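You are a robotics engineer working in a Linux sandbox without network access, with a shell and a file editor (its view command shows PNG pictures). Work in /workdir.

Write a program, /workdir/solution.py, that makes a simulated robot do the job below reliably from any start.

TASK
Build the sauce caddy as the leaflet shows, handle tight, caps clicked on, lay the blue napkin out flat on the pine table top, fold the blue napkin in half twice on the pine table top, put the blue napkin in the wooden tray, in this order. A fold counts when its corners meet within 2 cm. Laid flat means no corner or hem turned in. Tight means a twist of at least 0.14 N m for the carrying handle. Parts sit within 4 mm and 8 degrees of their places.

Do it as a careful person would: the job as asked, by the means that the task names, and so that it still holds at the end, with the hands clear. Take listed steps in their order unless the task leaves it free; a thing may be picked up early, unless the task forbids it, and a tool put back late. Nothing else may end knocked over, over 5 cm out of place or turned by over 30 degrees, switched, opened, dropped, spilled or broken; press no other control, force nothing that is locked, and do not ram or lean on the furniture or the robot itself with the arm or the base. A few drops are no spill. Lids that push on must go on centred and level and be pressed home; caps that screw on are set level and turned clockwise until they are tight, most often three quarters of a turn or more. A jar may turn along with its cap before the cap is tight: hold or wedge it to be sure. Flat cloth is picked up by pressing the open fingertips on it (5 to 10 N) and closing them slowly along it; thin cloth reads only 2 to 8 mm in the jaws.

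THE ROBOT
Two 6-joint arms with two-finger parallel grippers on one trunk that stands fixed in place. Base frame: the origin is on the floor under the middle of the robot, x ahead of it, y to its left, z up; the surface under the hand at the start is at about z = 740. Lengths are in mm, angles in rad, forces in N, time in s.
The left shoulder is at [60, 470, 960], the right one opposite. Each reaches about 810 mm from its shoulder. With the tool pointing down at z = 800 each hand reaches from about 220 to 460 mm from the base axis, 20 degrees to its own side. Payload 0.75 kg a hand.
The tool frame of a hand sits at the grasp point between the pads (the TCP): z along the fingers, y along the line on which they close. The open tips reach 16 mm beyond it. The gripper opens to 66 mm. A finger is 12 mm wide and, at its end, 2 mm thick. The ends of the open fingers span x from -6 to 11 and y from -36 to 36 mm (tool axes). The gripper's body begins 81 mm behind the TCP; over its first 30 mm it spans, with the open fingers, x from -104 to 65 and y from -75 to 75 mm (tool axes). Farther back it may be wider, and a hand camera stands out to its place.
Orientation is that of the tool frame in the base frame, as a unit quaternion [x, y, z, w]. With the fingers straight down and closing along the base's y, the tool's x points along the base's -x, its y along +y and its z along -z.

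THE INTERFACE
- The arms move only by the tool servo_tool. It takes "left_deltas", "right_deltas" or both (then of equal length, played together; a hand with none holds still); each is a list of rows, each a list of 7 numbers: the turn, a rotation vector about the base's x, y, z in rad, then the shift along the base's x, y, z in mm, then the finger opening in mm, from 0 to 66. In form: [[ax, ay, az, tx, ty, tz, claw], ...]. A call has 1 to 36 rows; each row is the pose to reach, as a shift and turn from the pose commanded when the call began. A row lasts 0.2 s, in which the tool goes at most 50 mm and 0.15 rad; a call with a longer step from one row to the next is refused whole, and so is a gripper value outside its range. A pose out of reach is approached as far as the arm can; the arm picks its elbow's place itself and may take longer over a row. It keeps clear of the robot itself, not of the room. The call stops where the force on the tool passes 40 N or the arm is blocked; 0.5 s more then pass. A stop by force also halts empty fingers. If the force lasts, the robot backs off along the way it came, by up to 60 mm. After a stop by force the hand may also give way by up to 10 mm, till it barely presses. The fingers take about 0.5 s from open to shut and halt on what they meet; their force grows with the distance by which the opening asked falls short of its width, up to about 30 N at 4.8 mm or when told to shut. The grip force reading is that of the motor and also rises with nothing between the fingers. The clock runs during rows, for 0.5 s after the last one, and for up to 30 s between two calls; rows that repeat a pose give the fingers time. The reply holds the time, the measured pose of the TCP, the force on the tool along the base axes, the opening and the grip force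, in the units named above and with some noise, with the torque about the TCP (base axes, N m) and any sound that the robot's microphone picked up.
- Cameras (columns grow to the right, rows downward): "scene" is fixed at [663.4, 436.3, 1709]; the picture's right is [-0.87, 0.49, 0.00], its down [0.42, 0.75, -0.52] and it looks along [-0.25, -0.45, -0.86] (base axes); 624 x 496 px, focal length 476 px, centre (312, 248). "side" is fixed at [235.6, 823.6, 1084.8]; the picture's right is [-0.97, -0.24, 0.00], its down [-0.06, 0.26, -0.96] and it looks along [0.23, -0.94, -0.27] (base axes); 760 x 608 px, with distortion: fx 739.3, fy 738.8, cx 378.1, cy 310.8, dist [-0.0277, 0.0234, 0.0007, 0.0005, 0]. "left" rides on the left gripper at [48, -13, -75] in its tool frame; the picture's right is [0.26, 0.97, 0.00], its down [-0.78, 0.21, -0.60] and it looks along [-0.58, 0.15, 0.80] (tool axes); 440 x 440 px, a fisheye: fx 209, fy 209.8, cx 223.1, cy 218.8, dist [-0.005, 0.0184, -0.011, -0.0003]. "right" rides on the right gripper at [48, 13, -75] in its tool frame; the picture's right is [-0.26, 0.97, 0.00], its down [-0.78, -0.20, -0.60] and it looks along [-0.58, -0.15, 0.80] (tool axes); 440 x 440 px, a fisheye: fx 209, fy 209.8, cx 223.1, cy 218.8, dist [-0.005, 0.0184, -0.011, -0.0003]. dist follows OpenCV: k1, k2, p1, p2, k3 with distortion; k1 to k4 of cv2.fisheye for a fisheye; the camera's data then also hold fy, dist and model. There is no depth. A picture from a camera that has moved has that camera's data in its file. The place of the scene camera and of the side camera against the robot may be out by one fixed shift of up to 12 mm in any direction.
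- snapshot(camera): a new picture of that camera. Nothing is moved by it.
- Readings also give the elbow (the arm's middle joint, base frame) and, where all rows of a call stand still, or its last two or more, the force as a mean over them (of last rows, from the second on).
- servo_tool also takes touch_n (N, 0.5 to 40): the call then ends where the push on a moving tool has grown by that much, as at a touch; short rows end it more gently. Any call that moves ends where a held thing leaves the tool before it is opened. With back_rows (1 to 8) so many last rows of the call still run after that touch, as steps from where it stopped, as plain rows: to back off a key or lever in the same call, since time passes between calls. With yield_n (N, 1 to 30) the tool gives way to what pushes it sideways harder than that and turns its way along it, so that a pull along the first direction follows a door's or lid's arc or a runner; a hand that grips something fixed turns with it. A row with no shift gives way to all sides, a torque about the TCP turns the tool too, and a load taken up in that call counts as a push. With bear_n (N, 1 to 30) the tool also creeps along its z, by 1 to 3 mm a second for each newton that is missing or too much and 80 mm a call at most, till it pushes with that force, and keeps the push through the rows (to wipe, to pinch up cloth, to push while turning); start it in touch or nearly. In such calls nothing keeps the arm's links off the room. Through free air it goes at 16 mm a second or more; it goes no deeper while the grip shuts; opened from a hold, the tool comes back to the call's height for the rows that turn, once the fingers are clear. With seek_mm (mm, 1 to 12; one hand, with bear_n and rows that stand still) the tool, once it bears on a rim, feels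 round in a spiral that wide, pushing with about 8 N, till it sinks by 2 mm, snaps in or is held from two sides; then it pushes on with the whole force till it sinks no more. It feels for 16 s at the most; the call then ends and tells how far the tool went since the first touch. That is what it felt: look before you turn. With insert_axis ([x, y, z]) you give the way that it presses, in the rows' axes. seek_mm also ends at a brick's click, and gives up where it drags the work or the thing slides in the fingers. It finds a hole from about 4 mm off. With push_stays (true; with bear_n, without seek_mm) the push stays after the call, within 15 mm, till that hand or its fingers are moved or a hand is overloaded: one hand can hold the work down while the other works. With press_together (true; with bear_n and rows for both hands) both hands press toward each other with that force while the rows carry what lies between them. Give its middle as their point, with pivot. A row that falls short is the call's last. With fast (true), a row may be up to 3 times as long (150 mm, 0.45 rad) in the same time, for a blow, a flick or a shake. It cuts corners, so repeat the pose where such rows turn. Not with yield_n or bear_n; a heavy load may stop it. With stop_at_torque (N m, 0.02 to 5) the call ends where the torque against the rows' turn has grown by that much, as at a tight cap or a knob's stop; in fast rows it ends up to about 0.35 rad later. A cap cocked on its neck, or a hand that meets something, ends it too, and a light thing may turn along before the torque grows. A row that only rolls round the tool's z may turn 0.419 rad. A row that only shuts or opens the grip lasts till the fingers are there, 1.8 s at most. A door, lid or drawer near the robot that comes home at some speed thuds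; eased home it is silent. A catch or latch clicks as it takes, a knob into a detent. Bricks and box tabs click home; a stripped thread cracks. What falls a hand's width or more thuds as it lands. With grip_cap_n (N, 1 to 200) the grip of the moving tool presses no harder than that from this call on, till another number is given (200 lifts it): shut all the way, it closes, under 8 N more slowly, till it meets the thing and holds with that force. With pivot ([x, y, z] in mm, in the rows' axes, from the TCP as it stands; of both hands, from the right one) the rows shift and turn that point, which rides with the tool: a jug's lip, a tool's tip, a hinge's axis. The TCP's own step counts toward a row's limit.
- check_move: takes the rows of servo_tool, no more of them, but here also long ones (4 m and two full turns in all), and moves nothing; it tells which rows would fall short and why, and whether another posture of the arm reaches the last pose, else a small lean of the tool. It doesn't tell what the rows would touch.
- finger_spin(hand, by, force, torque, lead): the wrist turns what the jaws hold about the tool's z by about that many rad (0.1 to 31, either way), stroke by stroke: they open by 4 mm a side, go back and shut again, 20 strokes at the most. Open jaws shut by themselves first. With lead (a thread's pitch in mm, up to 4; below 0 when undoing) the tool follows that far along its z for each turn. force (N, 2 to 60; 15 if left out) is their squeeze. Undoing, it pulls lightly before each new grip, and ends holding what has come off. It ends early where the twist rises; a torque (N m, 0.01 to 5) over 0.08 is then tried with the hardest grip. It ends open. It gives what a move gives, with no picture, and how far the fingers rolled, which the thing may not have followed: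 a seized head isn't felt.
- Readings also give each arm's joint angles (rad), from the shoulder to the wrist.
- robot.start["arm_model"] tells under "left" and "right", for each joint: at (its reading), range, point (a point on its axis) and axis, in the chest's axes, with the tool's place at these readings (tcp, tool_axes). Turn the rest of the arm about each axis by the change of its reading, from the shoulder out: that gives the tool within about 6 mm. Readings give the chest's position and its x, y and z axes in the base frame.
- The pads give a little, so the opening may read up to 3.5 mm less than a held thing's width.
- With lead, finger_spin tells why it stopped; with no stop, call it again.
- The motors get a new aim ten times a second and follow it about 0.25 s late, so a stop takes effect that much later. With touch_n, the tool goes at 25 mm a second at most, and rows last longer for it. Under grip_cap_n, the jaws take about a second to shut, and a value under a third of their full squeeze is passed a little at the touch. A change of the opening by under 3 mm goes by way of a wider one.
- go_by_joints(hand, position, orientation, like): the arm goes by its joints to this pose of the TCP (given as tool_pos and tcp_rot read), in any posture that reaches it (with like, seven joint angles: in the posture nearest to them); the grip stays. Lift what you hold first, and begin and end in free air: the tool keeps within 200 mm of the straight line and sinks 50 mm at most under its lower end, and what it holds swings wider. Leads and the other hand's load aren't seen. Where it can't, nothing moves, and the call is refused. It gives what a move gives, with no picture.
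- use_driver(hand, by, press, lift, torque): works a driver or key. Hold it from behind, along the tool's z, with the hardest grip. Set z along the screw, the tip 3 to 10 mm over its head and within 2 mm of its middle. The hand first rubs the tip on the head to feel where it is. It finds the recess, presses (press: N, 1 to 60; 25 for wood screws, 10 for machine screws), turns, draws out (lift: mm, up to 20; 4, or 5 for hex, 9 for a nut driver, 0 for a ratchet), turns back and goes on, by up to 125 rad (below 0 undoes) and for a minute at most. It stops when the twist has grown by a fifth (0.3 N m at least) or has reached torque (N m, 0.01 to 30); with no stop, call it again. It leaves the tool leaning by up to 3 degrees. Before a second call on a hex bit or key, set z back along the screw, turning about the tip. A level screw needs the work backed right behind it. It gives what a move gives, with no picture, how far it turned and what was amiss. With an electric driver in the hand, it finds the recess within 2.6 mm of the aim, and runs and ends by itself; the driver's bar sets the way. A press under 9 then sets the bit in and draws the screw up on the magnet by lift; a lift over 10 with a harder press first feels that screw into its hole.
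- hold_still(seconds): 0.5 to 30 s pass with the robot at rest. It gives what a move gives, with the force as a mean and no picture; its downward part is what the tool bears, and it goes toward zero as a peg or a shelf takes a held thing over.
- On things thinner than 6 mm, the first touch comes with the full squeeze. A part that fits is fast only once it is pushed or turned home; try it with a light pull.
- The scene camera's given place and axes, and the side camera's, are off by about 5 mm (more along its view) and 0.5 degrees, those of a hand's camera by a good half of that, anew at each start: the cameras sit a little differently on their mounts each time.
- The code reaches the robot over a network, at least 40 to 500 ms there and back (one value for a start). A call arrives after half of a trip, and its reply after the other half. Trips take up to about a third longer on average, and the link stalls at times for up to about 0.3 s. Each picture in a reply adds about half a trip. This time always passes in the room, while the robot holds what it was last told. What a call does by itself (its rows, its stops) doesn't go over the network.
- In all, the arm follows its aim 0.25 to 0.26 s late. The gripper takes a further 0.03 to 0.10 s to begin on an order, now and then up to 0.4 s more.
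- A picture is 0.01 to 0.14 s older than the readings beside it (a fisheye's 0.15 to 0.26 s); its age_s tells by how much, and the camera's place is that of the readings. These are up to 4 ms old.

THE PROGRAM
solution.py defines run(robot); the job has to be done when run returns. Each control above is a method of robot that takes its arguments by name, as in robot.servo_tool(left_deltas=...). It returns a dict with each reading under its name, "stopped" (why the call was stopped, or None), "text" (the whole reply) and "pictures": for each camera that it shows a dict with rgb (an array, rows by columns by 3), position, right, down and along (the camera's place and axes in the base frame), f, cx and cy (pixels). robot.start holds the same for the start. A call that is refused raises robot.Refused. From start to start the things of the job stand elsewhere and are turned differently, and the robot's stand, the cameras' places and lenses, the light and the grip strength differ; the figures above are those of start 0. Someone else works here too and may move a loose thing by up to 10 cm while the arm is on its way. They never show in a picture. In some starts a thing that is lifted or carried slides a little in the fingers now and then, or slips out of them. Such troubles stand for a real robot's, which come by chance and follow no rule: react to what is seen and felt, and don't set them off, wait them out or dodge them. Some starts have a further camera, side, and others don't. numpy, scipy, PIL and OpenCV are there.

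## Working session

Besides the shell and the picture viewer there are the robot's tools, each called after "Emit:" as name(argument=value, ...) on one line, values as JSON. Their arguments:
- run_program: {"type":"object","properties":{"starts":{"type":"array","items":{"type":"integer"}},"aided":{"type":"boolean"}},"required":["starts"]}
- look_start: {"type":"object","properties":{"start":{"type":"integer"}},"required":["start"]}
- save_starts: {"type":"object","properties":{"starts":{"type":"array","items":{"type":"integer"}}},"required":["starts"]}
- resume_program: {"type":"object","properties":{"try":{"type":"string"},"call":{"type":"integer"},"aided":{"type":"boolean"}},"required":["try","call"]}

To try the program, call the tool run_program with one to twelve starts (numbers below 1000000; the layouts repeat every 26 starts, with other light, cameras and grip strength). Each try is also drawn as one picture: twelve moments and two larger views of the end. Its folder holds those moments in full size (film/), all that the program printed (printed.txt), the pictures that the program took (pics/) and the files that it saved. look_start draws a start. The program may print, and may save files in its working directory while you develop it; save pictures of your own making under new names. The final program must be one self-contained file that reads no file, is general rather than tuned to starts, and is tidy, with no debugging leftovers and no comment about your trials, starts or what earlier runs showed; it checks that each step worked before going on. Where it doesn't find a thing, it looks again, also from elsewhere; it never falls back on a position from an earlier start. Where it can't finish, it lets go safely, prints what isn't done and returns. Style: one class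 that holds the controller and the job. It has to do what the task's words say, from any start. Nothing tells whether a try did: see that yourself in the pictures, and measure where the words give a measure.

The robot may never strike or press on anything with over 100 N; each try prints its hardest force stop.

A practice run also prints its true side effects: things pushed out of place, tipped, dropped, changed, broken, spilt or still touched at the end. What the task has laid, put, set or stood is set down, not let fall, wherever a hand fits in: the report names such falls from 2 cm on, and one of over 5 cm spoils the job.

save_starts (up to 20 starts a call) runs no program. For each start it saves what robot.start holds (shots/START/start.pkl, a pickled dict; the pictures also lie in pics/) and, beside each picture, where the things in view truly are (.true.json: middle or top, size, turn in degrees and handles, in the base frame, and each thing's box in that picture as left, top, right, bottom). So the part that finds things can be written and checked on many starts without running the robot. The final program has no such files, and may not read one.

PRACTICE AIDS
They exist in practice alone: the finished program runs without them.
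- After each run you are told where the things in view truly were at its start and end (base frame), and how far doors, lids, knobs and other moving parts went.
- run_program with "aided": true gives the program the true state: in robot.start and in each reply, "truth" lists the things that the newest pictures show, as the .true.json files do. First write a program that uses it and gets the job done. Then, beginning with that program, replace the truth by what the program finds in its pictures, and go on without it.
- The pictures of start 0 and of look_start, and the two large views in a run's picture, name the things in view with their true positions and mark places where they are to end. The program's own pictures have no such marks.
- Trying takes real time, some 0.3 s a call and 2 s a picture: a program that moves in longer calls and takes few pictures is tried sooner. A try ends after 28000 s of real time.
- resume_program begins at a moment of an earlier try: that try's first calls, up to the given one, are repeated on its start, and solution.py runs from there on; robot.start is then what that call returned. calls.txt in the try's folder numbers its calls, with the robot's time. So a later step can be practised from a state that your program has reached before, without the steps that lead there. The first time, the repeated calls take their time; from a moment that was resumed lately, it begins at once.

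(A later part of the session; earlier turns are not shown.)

View /workdir/v/a.png

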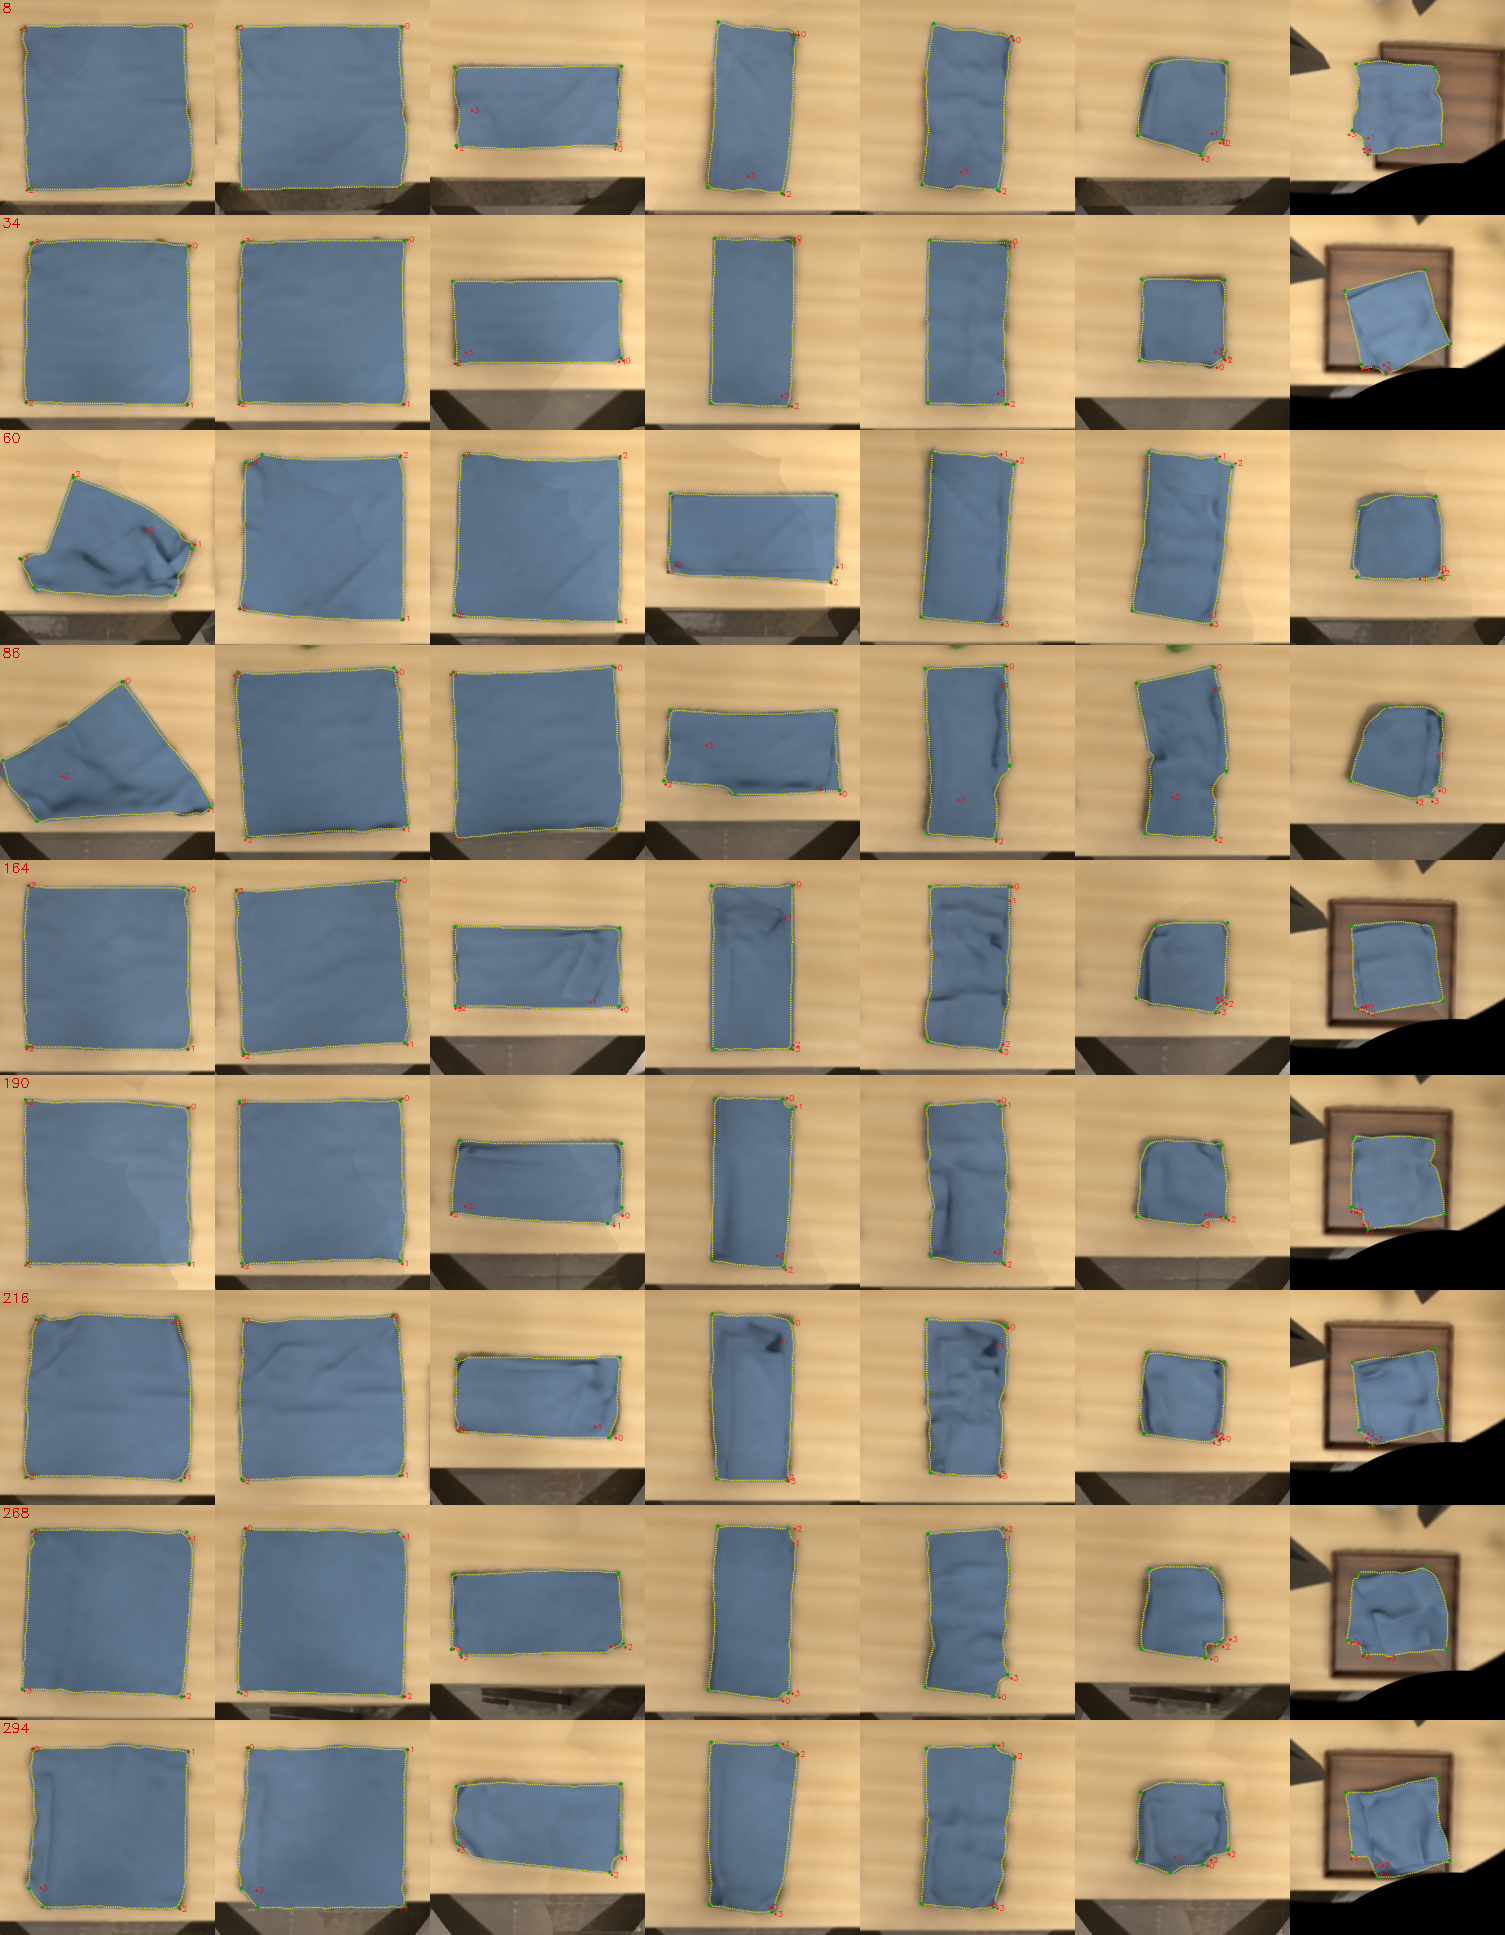

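```bash
cd /workdir; ls src dev | head -150; wc -l src/*; ls runs | tail -15
```

```text
dev:
__pycache__
a.py
base0.py
base1.py
bc.py
body
build.py
cal1.pkl
cal1.py
cal2.py
cal3.py
cal4.py
cal5.py
cal6.py
cl
cu.py
cx.py
e.py
e1.py
ed.py
fc.py
ff
fl
fr.py
fr2.py
fs.py
fv.py
hl.py
hm.py
hooks.py
hv.py
hw.py
j.py
k.py
keep15.pkl
keys.py
lay.py
lg
m1.py
m2.py
m3.py
m4.py
mont.py
mp.py
nl
o1.txt
o2.txt
plan0.py
pm
pq.py
pt.pkl
pt.py
pv.py
q.py
replay.py
s1.py
s2.py
sa.py
sag.py
sm.py
smoke.py
sol.py
sp.py
sq.py
src_bak1
src_bak2
src_bak3
src_bak4
src_bak5
src_bak6
src_bak7
src_bak8
st.py
t.py
tm
tr.py
traced.txt
tv.py
v.py
vis0.py
vis1.py
vis2.py
world.py
wrap.py
x1.py
x2.py
x3.py

src:
10_geometry.py
20_vision.py
25_cloth.py
30_room.py
50_motion.py
60_seeing.py
70_planning.py
80_caddy.py
85_napkin.py
99_run.py
   199 src/10_geometry.py
   391 src/20_vision.py
   153 src/25_cloth.py
    76 src/30_room.py
   153 src/50_motion.py
   287 src/60_seeing.py
   144 src/70_planning.py
   361 src/80_caddy.py
   501 src/85_napkin.py
     3 src/99_run.py
  2268 total
074_start216
075_start216
076_start216
077_start112
077_start138
077_start164
077_start190
077_start216
077_start242
077_start268
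077_start294
077_start34
077_start60
077_start8
077_start86
```

```bash
cd /workdir; cat src/25_cloth.py
```

```text
# ---------------------------------------------------------------- the napkin's shape

def cloth_at(views, points):
    """Which points look like cloth in all the views that can tell."""
    cloth = bare = 0
    for view in views:
        pixels = project(view, points)
        weight = sample(view.real, pixels) * view.focal[0] / norm(points - view.pos)
        cloth += weight * sample(view.maps['cloth'], pixels)
        bare += weight * sample(view.maps['bare'], pixels)
    return cloth > len(views) * bare + .1


def cloth_outline(views, centre, half_x, half_y, step):
    """The largest patch of cloth on a level, as points 1 mm apart that run anticlockwise."""
    points = grid(centre, half_x, half_y, step).reshape(-1, int(2 * half_x / step) + 1, 3)
    mask = cv2.morphologyEx(cloth_at(views, points).astype(np.uint8), cv2.MORPH_OPEN, np.ones((3, 3)))
    contours, _ = cv2.findContours(mask, cv2.RETR_EXTERNAL, cv2.CHAIN_APPROX_NONE)
    contour = max(contours, key=cv2.contourArea, default=None)
    if contour is None or cv2.contourArea(contour) * step ** 2 < 600:
        return None
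    edge = gaussian_filter1d(points[contour[::-1, 0, 1], contour[::-1, 0, 0]], 1, axis=0, mode='wrap')
    run = np.cumsum(norm(edge - np.roll(edge, 1, 0)))
    return np.transpose([np.interp(np.arange(run[-1]), run, axis, period=run[-1]) for axis in edge.T])


def area(outline):
    return np.cross(outline, np.roll(outline, -1, 0))[:, 2].sum() / 2


def edge_line(run):
    """A point on the straight line through a run of points, and its direction along the run."""
    dx, dy, x, y = cv2.fitLine(run[:, :2].astype(np.float32), cv2.DIST_HUBER, 0, .01, .01).ravel()
    direction = np.array([dx, dy, 0.])
    return np.array([x, y, run[0, 2]]), direction * np.sign((run[-1] - run[0]) @ direction)


def crossing(line, other):
    return line[0] + line[1] * (np.cross(other[0] - line[0], other[1])[2]
                                / (np.cross(line[1], other[1])[2] + 1e-9))


def corners_of(outline):
    """The outline's salient corners, anticlockwise."""
    ahead, behind = np.roll(outline, -24, 0) - outline, np.roll(outline, 24, 0) - outline
    angles = (bearing(behind.T) - bearing(ahead.T)) % (2 * np.pi)
    corners = []
    for index in np.flatnonzero((angles < 2.6) & (angles == minimum_filter1d(angles, 41, mode='wrap'))):
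        first, second = [edge_line(outline[(index + sign * np.arange(8, 45)) % len(outline)])
                         for sign in (1, -1)]
        pos = crossing(first, second)
        blunt = norm(outline[index] - pos)
        angle = (bearing(second[1]) - bearing(first[1])) % (2 * np.pi)
        corners.append(Record(index=index, pos=pos if blunt < 7 else outline[index], angle=angle,
                              inward=rot_z(angle / 2) @ first[1], blunt=blunt))
    return corners


def quadrangle(outline):
    """Where the four straight sides that fit an outline meet, anticlockwise."""
    box = cv2.boxPoints(cv2.minAreaRect(outline[:, :2].astype(np.float32)))
    ends = sorted(norm(outline[:, :2] - corner).argmin() for corner in box)
    sides = [edge_line(outline[np.linspace(a, b, 60)[6:-6].astype(int) % len(outline)])
             for a, b in zip(ends, [*ends[1:], ends[0] + len(outline)])]
    return np.array([crossing(sides[k - 1], sides[k]) for k in range(4)])


def corner_of(corners, hem, flank):
    """The corner between the sides that face these two ways; its frame's x points out over the hem."""
    facings = unit(np.cross(np.roll(corners, -1, 0) - corners, UP))
    k = (facings @ hem).argmax()
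    side = int(np.cross(hem, flank)[2])
    return Record(name='corner', kind='corner', colour='cloth', side=side,
                  pos=corners[(k + (side > 0)) % 4], rot=rot_z(bearing(facings[k])))


def inside(corner, from_hem, from_flank):
    return at_height(corner.pos - corner.rot @ (from_hem, corner.side * from_flank, 0), TABLE)


def sides_of(corners):
    return norm(np.roll(corners, -1, 0) - corners)


def flaw(outline, width, length):
    """By how much an outline misses a rectangle of this size: in a side, a diagonal or a corner."""
    corners = quadrangle(outline)
    diagonals = norm(corners[:2] - corners[2:])
    return max(*abs(np.sort(sides_of(corners)) - (width, width, length, length)),
               abs(diagonals[0] - diagonals[1]) / 2, *norm(outline[:, None] - corners).min(0))


def likely_hems(outline, crease):
    """Pairs of corners with a long, straight edge between them, the most like a hem first.

    Edges along the crease, the line by which the cloth was last held, count for less.
    """
    pairs = []
    for a, b in permutations(corners_of(outline), 2):
        length = norm(b.pos - a.pos)
        run = np.roll(outline, -a.index, 0)[:(b.index - a.index) % len(outline)]
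        bulge = (run - a.pos) @ np.cross(unit(b.pos - a.pos), UP)
        score = min(length, 290) / 100 - max(length - 315, 0) / 15 - bulge.max() / 30 + bulge.min() / 80
        for corner in (a, b):
            score -= max(corner.angle - 1.6, .3 * (1.4 - corner.angle), 0) + min(corner.blunt, 10) / 30
        if crease is not None and max(abs(a.pos[0] - crease), abs(b.pos[0] - crease)) < 60:
            score -= 2
        if length > 165 and score > 0:
            pairs.append(Record(score=score, ends=(a, b)))
    return sorted(pairs, key=lambda pair: -pair.score)


def nip_spot(tip, inward, across, depth, width):
    """Where and how to pin the cloth with one finger and sweep its tip up against it with the other."""
    return Record(tip=tip, inward=inward, depth=depth, pos=tip + inward * depth, across=across, width=width,
                  strict=4, anchor=across, dip=.03, roll=P['roll'], force=8)


def dip_of(spot, rot):
    """By what angle the tool's outer finger is lower than its inner one."""
    return rot[2, 1] * np.sign(rot[:, 1] @ spot.across)


def corner_spot(corner, other=None):
    """The nip for a corner, at best nearly square to the hem that leads to another."""
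    across = corner.inward
    if other is not None:
        normal = unit(np.cross(UP, other.pos - corner.pos))
        across = unit(across + normal * (normal @ across) * 1.4)
    return nip_spot(corner.pos, corner.inward, across, P['depth'], 30.)


def press_spot(pos):
    """Where to set the shut fingers on the cloth."""
    return Record(pos=pos, across=FAR, width=1., strict=0, anchor=np.zeros(3), dip=0.)


def stroke_spot(corner):
    spot = press_spot(inside(corner, P['inset'], P['inset']))
    spot.across, spot.strict, spot.dip = unit(inside(corner, 1, 1) - inside(corner, 0, 0)), 4, P['sdip']
    return spot


def gather_spot(corners, side, width, lead):
    """Where to set the open fingers astride the cloth's middle, on its left (1) or right (-1) side."""
    near, far = [corner_of(corners, hem, LEFT * side).pos for hem in (-FAR, FAR)]
    along = unit(far - near)
    return Record(pos=at_height((near + far) / 2 - along * lead + np.cross(along, UP) * side * P['in'], TABLE), tip=None,
                  across=along, width=width, strict=19, anchor=np.zeros(3), dip=0., roll=0., force=10)


P = dict(depth=12., lip=34., roll=.006, f1=(56., 0), f2=(64., 2), inset=24, sdip=-.02, drift=.65)
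```

```bash
cd /workdir; cat src/85_napkin.py
```

```text
    # ------------------------------------------------------------ handling cloth

    def fingertips(self, hand):
        pos, rot = self.tool(hand)
        return pos + rot @ FINGERTIP

    def upright(self, hand):
        """The tool's rotation, were it to point straight down."""
        return pointing(bearing(self.tool(hand)[1][:, 1]) - np.pi / 2)

    def leaning(self, hand, point, rot):
        """The tool's pose with its fingertips at a point, leaning out as far as reach demands."""
        axis, spare = unit(np.cross(point - SHOULDER[hand], UP)), .3 * ramp(point[2] - TABLE, 130, 250)
        for lean in np.arange(0, 1.65, .04):
            leant = turn(axis * lean) @ rot
            pose = point - leant @ FINGERTIP, leant
            q = self.joints_for(hand, pose)
            if q[1] < JOINT_HIGH[1] - .01 and q[2] > JOINT_LOW[2] + .15 + spare * ramp(q[4], .3, .8):
                break
        return pose

    def lead(self, ways, speed=.6, rest=1, **options):
        """Leads fingertips along ways of (point, rotation); tells whether all got there with cloth."""
        tracks = {}
        for hand, way in ways.items():
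            start = (self.fingertips(hand), self.tool(hand)[1])
            tracks[hand] = self.line(hand, [self.leaning(hand, *pose) for a, b in zip([start, *way], way)
                                            for pose in between(a, b, 3)])
        if self.apart(tracks) > 0:
            self.follow(tracks, speed, rest, **options)
        return self.holds(ways) and all(norm(self.fingertips(hand) - way[-1][0]) < 35
                                        for hand, way in ways.items())

    def lift(self, hands, height, speed=.6):
        return self.lead({hand: [(self.fingertips(hand) + UP * height, self.tool(hand)[1])]
                          for hand in hands}, speed)

    def holds(self, hands):
        return all(self.gap(hand) > .7 and self.arms[hand].gap == 0 for hand in hands)

    def look_past_arms(self, name):
        """A view in which the arms and the caddy are masked."""
        view = self.isolate(self.look(name), self.things['table'])
        for hand in set(HANDS) - {name}:
            centres, radii = self.arm_spheres(hand, [self.joints(hand)])
            sizes = (radii + 12) * view.focal[0] / norm(centres[0] - view.pos)
            for pixel, size in zip(np.clip(project(view, centres[0]), -2000, 2000), sizes):
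                for mask in (view.free, view.real):
                    cv2.circle(mask, pixel.astype(int).tolist(), int(size) + 1, 0, -1)
        return view

    def view_napkin(self):
        """The napkin's outline, as the fixed camera and both hands see it from above."""
        for _ in range(4):
            poses, near = {}, self.napkin
            for hand in HANDS:
                place = np.array([np.clip(near[0], 340, 400), near[1] + 230 * SIDE[hand], TABLE + 240])
                poses[hand] = self.leaning(hand, place, pointing(-1.4 * SIDE[hand], .55))
                self.arms[hand].gap = OPEN
            self.swing_to(poses, rest=2)
            views = [self.look_past_arms(name) for name in ('scene', *HANDS)]
            outline = cloth_outline(views, at_height(near, TABLE + 2), 300, 450, 2)
            self.recheck(views, self.things['tray'])
            self.draw('view', views, outline)
            if outline is None:
                views = self.overview() + self.sweep()
                outline = cloth_outline(views, self.things['table'].pos + UP * 2, 350, 700, 5)
            if outline is not None:
                self.napkin = outline.mean(0)
                if norm(self.napkin - near) < 130 and len(views) == 3:
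                    return outline
        raise RuntimeError('the napkin is not to be found')

    def pinch_options(self, hand, spot, turning):
        """Costs and poses for setting the fingertips on a spot and turning afterward, the best first."""
        if distance_to(self.things['tray'], spot.pos) < spot.width / 2 + 12:
            return []
        poses, penalties = [], []
        for step, tilt in product(range(24), (0, .15, .3, .5, .7, .9, -.15, -.3, -.5, -.7, -.9)):
            heading = bearing(spot.across) + np.pi / 2 + step * np.pi / 12
            pos, rot = pinch_pose(spot.pos, pointing(heading, tilt))
            poses.append((pos, rot))
            q = self.joints_for(hand, (pos, rot))
            penalties.append(spot.strict * abs(wrap(step * np.pi / 12, np.pi)) + 1.5 * abs(tilt)
                             + 5 * ramp(abs(q[5]), 1.6, 2.6) + 3 * ramp(q[1], 1.16, 1.2)
                             + 9 * ramp(abs(wrap(heading + turning + .8 * SIDE[hand])), 2, 2.5)
                             + 5 * ramp(pos[0] - rot[0, 2] * HAND_LENGTH, 260, 220))
        cost = self.awkwardness(hand, poses, OPEN, HOVER) + penalties
        return [(cost[i], poses[i]) for i in np.argsort(cost)[:25] if np.isfinite(cost[i])]

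    def pinch_poses(self, spots):
        """The cost of getting at these spots, one for each hand named, and the poses for it."""
        best, turning = (np.inf, None), 0.
        if len(spots) == 2 and spots['left'].width > 1:
            turning = np.pi / 2 - bearing(spots['left'].pos - spots['right'].pos)
        for choice in product(*[self.pinch_options(hand, spot, turning) for hand, spot in spots.items()]):
            cost, poses = sum(c[0] for c in choice), dict(zip(spots, (c[1] for c in choice)))
            if cost < best[0]:
                room = self.apart({hand: [self.joints_for(hand, pose)] for hand, pose in poses.items()})
                cost += 3 * np.exp(-room / 25) if room > 20 else np.inf
            if cost < best[0]:
                best = (cost, poses)
        return best

    def share_out(self, *spots):
        """The cost of getting at one spot or two, and which hand is to take which."""
        choices = [dict(zip(hands, spots)) for hands in permutations(HANDS)]
        costs = [self.pinch_poses(choice)[0] for choice in choices]
        return min(costs), choices[np.argmin(costs)]

    def hover(self, spots):
        """Brings the hands to just above their spots; tells whether they can get there."""
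        _, poses = self.pinch_poses(spots)
        if poses is None:
            return False
        for hand in set(HANDS) - set(spots):
            self.park(hand)
        for hand, spot in spots.items():
            self.arms[hand].gap = spot.width
            spot.rot = turn(np.cross(spot.across, UP) * spot.dip) @ poses[hand][1]
        self.swing_to({hand: self.overhead(hand, pose, TABLE + 130) for hand, pose in poses.items()})
        self.follow({hand: self.line(hand, [raised(pose, 45)]) for hand, pose in poses.items()}, .6, rest=2)
        return all(norm(self.tool(hand)[0] - raised(pose, 45)[0]) < 25 for hand, pose in poses.items())

    def aim(self, spots):
        """Corrects the spots by what each hand sees from just above; tells whether the cloth is there."""
        for hand, spot in spots.items():
            middle = at_height(spot.tip + spot.inward * 15, TABLE + 3)
            outline = cloth_outline([self.look_past_arms(hand)], middle, 36, 36, 1)
            if outline is None:
                return False
            depths = outline @ spot.inward
            cap = outline[depths < depths.min() + 14].mean(0)
            shift = at_height(cap - spot.inward * (cap @ spot.inward - depths.min() + 1) - spot.tip, 0)
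            self.say('AIM', hand, shift.round(1), round(shift @ spot.inward, 1), 'dip', round(spot.rot[2, 1] * np.sign(spot.rot[:, 1] @ spot.across), 2), spot.width, spot.depth)
            if norm(shift) > 30:
                return False
            spot.pos, spot.tip = spot.pos + shift, spot.tip + shift
        return True

    def touch_down(self, spots, force):
        for hand, spot in spots.items():
            self.settle(hand, raised(pinch_pose(spot.pos, spot.rot), 8), 2.)
        self.stay(spots, 6, bear_n=force, insert_axis=[0, 0, -1])

    def pinch(self, spots):
        """Presses the fingertips on the cloth, level, shuts them along it and lifts a little."""
        bearing_down = dict(bear_n=8, insert_axis=[0, 0, -1])
        self.touch_down(spots, bearing_down['bear_n'])
        for _ in range(2):
            closing = {hand: self.tool(hand)[1][:, 1] for hand in spots}
            self.send({hand: [(np.zeros(3), turn(np.cross(UP, y) * (y[2] - spots[hand].rot[2, 1])))] * 3
                       for hand, y in closing.items()}, **bearing_down)
        self.say('LANDED', {hand: [*(self.fingertips(hand) - spot.pos).round(1).tolist(), round(float(dip_of(spot, self.tool(hand)[1])), 3)] for hand, spot in spots.items()})
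        self.slide_fingers(spots, 0., {hand: np.r_[np.cross(spot.across, UP) * spot.roll, spot.anchor / 2]
                                       for hand, spot in spots.items()}, **bearing_down)
        self.say('SHUT', {hand: [*(self.fingertips(hand) - spot.pos).round(1).tolist(), round(float(dip_of(spot, self.tool(hand)[1])), 3)] for hand, spot in spots.items()})
        return self.lift(spots, 15, .3)

    def take(self, spots):
        """Pinches the cloth up; a hand that misses it tries again, wider and at another slant."""
        if not self.hover(spots):
            return False
        for slant in (.02, -.05, .03, 0):
            if not self.aim(spots):
                return False
            self.pinch(spots)
            spots = {hand: spot for hand, spot in spots.items() if not self.holds([hand])}
            if not spots:
                return True
            for hand, spot in spots.items():
                self.arms[hand].gap = spot.width = min(spot.width + 7, OPEN)
                spot.pos = spot.pos + spot.anchor * 4
                spot.rot = turn(np.cross(spot.across, UP) * slant) @ spot.rot
            self.lead({hand: [(at_height(spot.pos, TABLE + 45), spot.rot)] for hand, spot in spots.items()}, rest=3)
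        return False

    def release(self, hands, drifts=None):
        self.slide_fingers(hands, 30., drifts)
        self.lift(hands, 100, .4)

    def give_up_hold(self):
        """Lowers whatever cloth a hand still holds onto the table, and lets go of it."""
        holding = [hand for hand in HANDS if self.holds([hand])]
        if len(holding) == 1 and self.fingertips(*holding)[2] > TABLE + 110:
            self.trail(*holding)
        if holding:
            self.lead({hand: [(at_height(self.fingertips(hand), TABLE + 15), self.tool(hand)[1])]
                       for hand in holding})
            self.slide_fingers(holding, 40.)
        for hand in HANDS:
            if self.fingertips(hand)[2] < TABLE + 80:
                self.lift([hand], 100)

    # ------------------------------------------------------------ laying the napkin flat

    def choose_bench(self):
        """The middle of a free patch of table, within reach of both hands, to spread the napkin on."""
        table, tray, leaflet = (self.things[name] for name in ('table', 'tray', 'leaflet'))
        places = grid((420, 0, TABLE), 30, 300, 5)
        patches = places[:, None] + grid(np.zeros(3), NAPKIN / 2, NAPKIN / 2, 30)
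        room = np.minimum(room_among([table, leaflet], patches) - 20, room_among([leaflet, tray], patches) - 35)
        wish = (400, min(0, table.pos[1] + 130), TABLE)
        return places[(norm(places - wish) - 10 * np.minimum(room.min(1), 0)).argmin()]

    def trail(self, hand):
        """Lets the cloth hang from one hand, and draws it out along the table."""
        def way(*stations):
            return {hand: [(np.array([390, first + (last - first) * share, TABLE + z]), pointing(-1.3 * SIDE[hand]))
                           for share, z in stations]}

        first = np.clip(self.bench[1] + (-170 if hand == 'left' else 230), -200, 200)
        last = np.clip(first + 410 * SIDE[hand], self.bench[1] - 140, self.things['caddy'].pos[1] - 210)
        return (self.lift([hand], 150, 1.) and self.lead(way((0, 400)), 1., rest=4)
                and self.lead(way((.4, 290), (.95, 30), (1, 8))))

    def hang_out(self, place):
        """Raises the cloth with both hands and brings them side by side, leaning apart as need be."""
        chord = self.fingertips('left') - self.fingertips('right')
        start = (self.fingertips('right') + chord / 2, rot_z(bearing(chord) - np.pi / 2))
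        end, ways = (place + UP * 335, np.eye(3)), {}
        for lean in (.2, .4, .6, .8):
            holds = {hand: (np.array([0, SIDE[hand] * norm(chord) / 2, 0]),
                            rot_x(-lean * SIDE[hand]) @ start[1].T @ self.upright(hand)) for hand in HANDS}
            if self.apart({hand: [self.joints_for(hand, self.leaning(hand, *compose(raised(end, -300), hold)))]
                           for hand, hold in holds.items()}) > 25:
                break
        for hand, hold in holds.items():
            now = compose(invert(start), (self.fingertips(hand), self.tool(hand)[1]))
            ways[hand] = list(map(compose, between(start, end, 4), between(now, hold, 4)))
        return self.lead(ways) and {hand: hold[1] for hand, hold in holds.items()}

    def span(self):
        return norm(self.fingertips('left') - self.fingertips('right'))

    def tauten(self, force=3):
        """Draws the hands apart until the cloth between them is taut."""
        for hand in HANDS * 2:
            before = self.span()
            self.stay([hand], 14, bear_n=force, insert_axis=[0, SIDE[hand], 0])
            if self.span() < before + 12 or not self.holds(HANDS):
                break
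        self.hang('taut')

    def spread(self, sense):
        """Lets the cloth hang taut between both hands; lays it out toward the robot, or away at -1."""
        def ways(*stations):
            return {hand: [(np.array([x, self.bench[1] + SIDE[hand] * self.span() / 2, TABLE + z]), rot)
                           for x, z in stations] for hand, rot in rots.items()}

        rots = self.lift(HANDS, 120) and self.hang_out(self.bench)
        if not rots:
            return False
        self.tauten()
        depth = np.interp(self.span(), (180, 255, 380), (310, 280, 210))
        first, last = np.clip(self.bench[0] + sense * 230, 200, 640), self.bench[0] - sense * 132
        return (self.lead(ways((first, depth + 25)), rest=4)
                and self.lead(ways(*[(first + (last - first) * share, z)
                                     for share, z in ((.06, depth), (.86, 20), (1, 6))])))

    def take_by_hem(self, outline, crease, least):
        """Spreads the cloth by the ends of what looks most like a hem; tells whether that was done."""
        for pair in likely_hems(outline, crease)[:4]:
            cost, spots = self.share_out(*[corner_spot(*ends) for ends in permutations(pair.ends)])
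            self.say('PAIR', round(pair.score, 2), [c.pos[:2].round().tolist() for c in pair.ends], cost)
            if pair.score > least and cost < 16:
                chord = spots['left'].pos - spots['right'].pos
                beyond = (outline.mean(0) - spots['right'].pos) @ np.cross(chord, UP) > 0
                return self.take(spots) and self.spread(1 if beyond else -1)
        return None

    def take_by_tip(self, outline):
        """Trails the cloth by a corner that sticks far out."""
        for corner in sorted(corners_of(outline), key=lambda c: 30 * c.angle - norm(c.pos - outline.mean(0))):
            cost, spots = self.share_out(corner_spot(corner))
            if cost < 8:
                return self.take(spots) and self.trail(*spots)
        raise RuntimeError('no hand can get at the napkin')

    def smooth_corners(self, corners, hem):
        """Pins the cloth with one finger, and strokes the corner flat with the other, at both ends of a hem."""
        spots = {hand: stroke_spot(corner_of(corners, hem, LEFT * SIDE[hand])) for hand in HANDS}
        if self.hover(spots):
            self.touch_down(spots, 6)
            closing = {hand: self.tool(hand)[1][:, 1] for hand in HANDS}
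            self.slide_fingers(HANDS, 46., {hand: np.r_[0, 0, 0, P['drift'] * y * np.sign(y @ spots[hand].across)]
                                            for hand, y in closing.items()}, bear_n=6, insert_axis=[0, 0, -1])
            self.lift(HANDS, 80)
            self.hang('smoothed')

    def lay_flat(self):
        """Takes the napkin up and lays it out anew until it lies flat; gives its corners."""
        crease, before = None, 0.
        for attempt in range(18):
            outline = self.view_napkin()
            self.bench = self.choose_bench()
            self.say('FLAW', flaw(outline, FLAT, FLAT), sides_of(quadrangle(outline)).round())
            if flaw(outline, FLAT, FLAT) < 24 and norm((self.napkin - self.bench) * (1.7, 1, 0)) < 60:
                for hem in (FAR, -FAR):
                    self.smooth_corners(quadrangle(outline), hem)
                outline = self.view_napkin()
                self.say('FLAW', flaw(outline, FLAT, FLAT), sides_of(quadrangle(outline)).round())
                return quadrangle(outline)
            share = area(outline) / NAPKIN ** 2
            stuck = crease is not None and share < min(.5, 1.05 * before)
            done = None if stuck else self.take_by_hem(outline, crease, .3 if attempt else 1.5)
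            crease = self.fingertips('left')[0] if done else None
            if done is None:
                done = self.take_by_tip(outline)
            if done:
                self.napkin = self.bench
                self.release([hand for hand in HANDS if self.holds([hand])])
            self.give_up_hold()
            before = share
        raise RuntimeError('the napkin would not lie flat')

    # ------------------------------------------------------------ folding and putting away

    def gather(self, spots):
        """Sets both fingers of each hand on the cloth, bearing alike, and shuts them on what lies between."""
        self.touch_down(spots, P['F'])
        for _ in range(4):
            axes = {hand: np.cross(UP, self.tool(hand)[1][:, 1]) for hand in spots}
            moments = {hand: axis * (axis @ self.reading[hand + '_moment']) for hand, axis in axes.items()}
            self.say('MOM', [m[1].round(2) for m in moments.values()])
            if max(map(norm, moments.values())) < .2:
                break
            self.send({hand: [(np.zeros(3), turn(moment / WRIST_STIFFNESS))] * 3 for hand, moment in moments.items()},
                      bear_n=P['F'], insert_axis=[0, 0, -1])
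        self.say('LANDED', {hand: [*(self.fingertips(hand) - spot.pos).round(1).tolist(), round(float(dip_of(spot, self.tool(hand)[1])), 3)] for hand, spot in spots.items()})
        self.hang('landed')
        if P['bear']:
            self.slide_fingers(spots, 0., {hand: np.r_[0, 0, 0, -.03, 0, 0] for hand in spots}, bear_n=P['F'], insert_axis=[0, 0, -1])
        else:
            self.call('servo_tool', **{hand + '_deltas': [[0] * 6 + [gap] for gap in (*np.linspace(spot.width - 6, 10, 11), 0)]
                                       for hand, spot in spots.items()})
        self.hang('shut')
        self.look('left');self.look('right')
        self.say('SHUT', {hand: [*(self.fingertips(hand) - spot.pos).round(1).tolist(), self.reading[hand + '_ft_force'][2], self.gap(hand)] for hand, spot in spots.items()})
        for hand in spots:
            self.arms[hand].gap = 0.
        if P.get('undo'):
            self.slide_fingers(spots, 64., None, bear_n=P['F'], insert_axis=[0, 0, -1])
            self.lift(spots, 60)
            return False
        return self.lift(spots, 25, .3)

    def fold(self, corners, width, lead):
        """Gathers the cloth up along its middle, so that it hangs in two halves, and lays it down so."""
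        def ways(*stations):
            return {hand: [(np.array([x, self.bench[1] + SIDE[hand] * self.span() / 2, TABLE + z]), rot_y(lean) @ rot)
                           for x, z, lean in stations] for hand, rot in rots.items()}

        spots = {hand: gather_spot(corners, SIDE[hand], width, lead) for hand in HANDS}
        if not self.hover(spots):
            return False
        self.look('left');self.look('right')
        if not self.gather(spots):
            return False
        self.hang('held')
        rots = {hand: rot_z(-bearing(spot.across)) @ spot.rot for hand, spot in spots.items()}
        if not (self.lift(HANDS, 120, .5) and self.lead(ways((340, 165, 0), (240, 160, .05)), .5, rest=2)):
            return False
        self.tauten()
        if not self.lead(ways((250, 122, .3), (330, 70, .65), (400, 26, .65), (420, 13, .6)), .4):
            return False
        self.hang('down')
        self.release(HANDS, {hand: np.r_[0, 0, 0, -FAR / 2] for hand in HANDS})
        self.hang('off')
        self.napkin = self.bench
        return True

    def swivel(self, corners):
        """Slides the napkin round by a quarter turn under the fingertips."""
        spots = {hand: press_spot(inside(corner_of(corners, -FAR * SIDE[hand], LEFT * SIDE[hand]), 25, 25))
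                 for hand in HANDS}
        if not self.hover(spots):
            return
        self.touch_down(spots, 3)
        start = (corners.mean(0), corner_of(corners, FAR, LEFT).rot)
        way = between(start, (at_height(self.bench, start[0][2]), rot_z(np.pi / 2)), 4)
        self.lead({hand: [compose(pose, compose(invert(start), (self.fingertips(hand), self.upright(hand))))
                          for pose in way] for hand in HANDS}, .4, bear_n=3, insert_axis=[0, 0, -1])
        self.hang('swivelled')
        self.lift(HANDS, 80)
        self.napkin = self.bench

    def draw_into_tray(self, corners):
        """Takes the folded napkin by its back and draws it, low, over the tray's rim."""
        hand, tray, back = 'right', self.things['tray'], corner_of(corners, FAR, LEFT)
        self.find_tray()
        spots = {hand: nip_spot(inside(back, 0, HALVED / 2), -back.rot[:, 0], -back.rot[:, 0], P['lip'] / 2 - 2, P['lip'] + 16)}
        if not (self.hover(spots) and self.pinch(spots)):
            return False
        self.hang('held')
        start, rot = at_height(self.fingertips(hand), TABLE), back.rot.T @ self.upright(hand)
        entry = least_turned(tray.rot, rot_z(bearing(tray.pos - start)))
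        rim = tray.pos - entry[:, 0] * 70
        curve = CubicHermiteSpline((0, 1), (start, rim), norm(rim - start) * np.array([back.rot, entry]) @ FAR)
        way = [(curve(t) + UP * 45, rot_z(bearing(curve(t, 1))) @ rot) for t in np.linspace(0, 1, 9)[1:]]
        if not self.lead({hand: way}, .4):
            return False
        self.hang('rim')
        way = [(tray.pos + entry @ (x, 0, z), entry @ rot) for x, z in ((0, 45), (55, 30), (65, 14))]
        if not self.lead({hand: way}, .3):
            return False
        self.release([hand], {hand: np.r_[0, 0, 0, -entry[:, 0] / 2]})
        self.hang('laid')
        self.napkin = tray.pos
        return True

    def find_tray(self):
        """Measures the tray anew; gives the views of it."""
        tray = self.things['tray']
        for _ in range(3):
            if tray.pos is None:
                self.locate(tray)
            close = self.look_at(tray.pos, grid(tray.pos + UP * 270, 120, 120, 60))
            views = [self.look_past_arms('scene')] + close
            if self.recheck(views, tray):
                return views
            tray.pos = None
        raise RuntimeError('the tray is not to be found')

    def fold_across(self, corners):
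        return self.fold(corners, *P['f1'])

    def fold_along(self, corners):
        if np.ptp(corners[:, 1]) > np.ptp(corners[:, 0]):
            self.swivel(corners)
            corners = quadrangle(self.view_napkin())
        return self.fold(corners, *P['f2'])

    def view_in_tray(self):
        """The napkin's outline if it lies wholly in the tray, else None."""
        view, tray = self.find_tray()[-1], self.things['tray']
        outline = cloth_outline([view], tray.pos + UP * 10, 250, 250, 2)
        self.draw('tray', [view], outline)
        if outline is None or abs((outline - tray.pos) @ tray.rot).max() > BOX['tray'][0] - 4:
            return None
        return outline

    def put_napkin_away(self):
        """Goes from step to step as each is seen to have worked, and back if the napkin is upset."""
        steps = [(self.fold_across, FLAT), (self.fold_along, HALVED), (self.draw_into_tray, HALVED)]
        self.heap = np.zeros((0, 3))
        for _ in range(5):
            self.steps_done = 1
            corners, size = self.lay_flat(), (FLAT, FLAT)
            self.steps_done = 2
            for _ in range(8):
                step, length = steps[self.steps_done - 2]
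                self.say('STEP', step.__name__)
                step(corners)
                self.give_up_hold()
                stowed = self.view_in_tray() if step == self.draw_into_tray else None
                outline = self.view_napkin() if stowed is None else stowed
                corners = quadrangle(outline)
                self.say('FLAW', flaw(outline, HALVED, length), sides_of(corners).round())
                if flaw(outline, HALVED, length) < 40 and (step != self.draw_into_tray or stowed is not None):
                    self.steps_done, size = self.steps_done + 1, (HALVED, length)
                elif flaw(outline, *size) > 13:
                    break
                if self.steps_done == len(STEPS):
                    return
        raise RuntimeError('the napkin would not stay neatly folded')

    # ------------------------------------------------------------ the job

    def free_hands(self):
        """Sets down whatever the hands hold, and takes them out of the way."""
        for hand, arm in self.arms.items():
            if arm.load is not None and arm.load.kind == 'caddy':
                self.lower(hand, at_height(arm.load.pos, TABLE))
                self.let_go(hand)
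            elif arm.load is not None:
                spots = self.free_spots(arm.load)
                self.set_down(hand, spots[(norm(spots - arm.load.pos) + norm(spots - SHOULDER[hand]).clip(450)).argmin()])
        self.give_up_hold()
        for hand in HANDS:
            self.park(hand)

    def attempt(self, step, *arguments):
        """Tells whether a step could be done; if not, says why and frees the hands."""
        try:
            step(*arguments)
            return True
        except (RuntimeError, self.robot.Refused) as trouble:
            print(f'Trouble: {trouble}.')
        if step != self.free_hands:
            self.attempt(self.free_hands)
        return False

    def run(self):
        if self.attempt(self.survey) and self.attempt(self.build_caddy):
            self.say('BUILT')
            self.steps_done = 1
            for step in (self.free_hands, self.put_napkin_away, self.free_hands):
                self.attempt(step)
        print('Not done: ' + '; '.join(STEPS[self.steps_done:]) if STEPS[self.steps_done:] else 'All done.')
```

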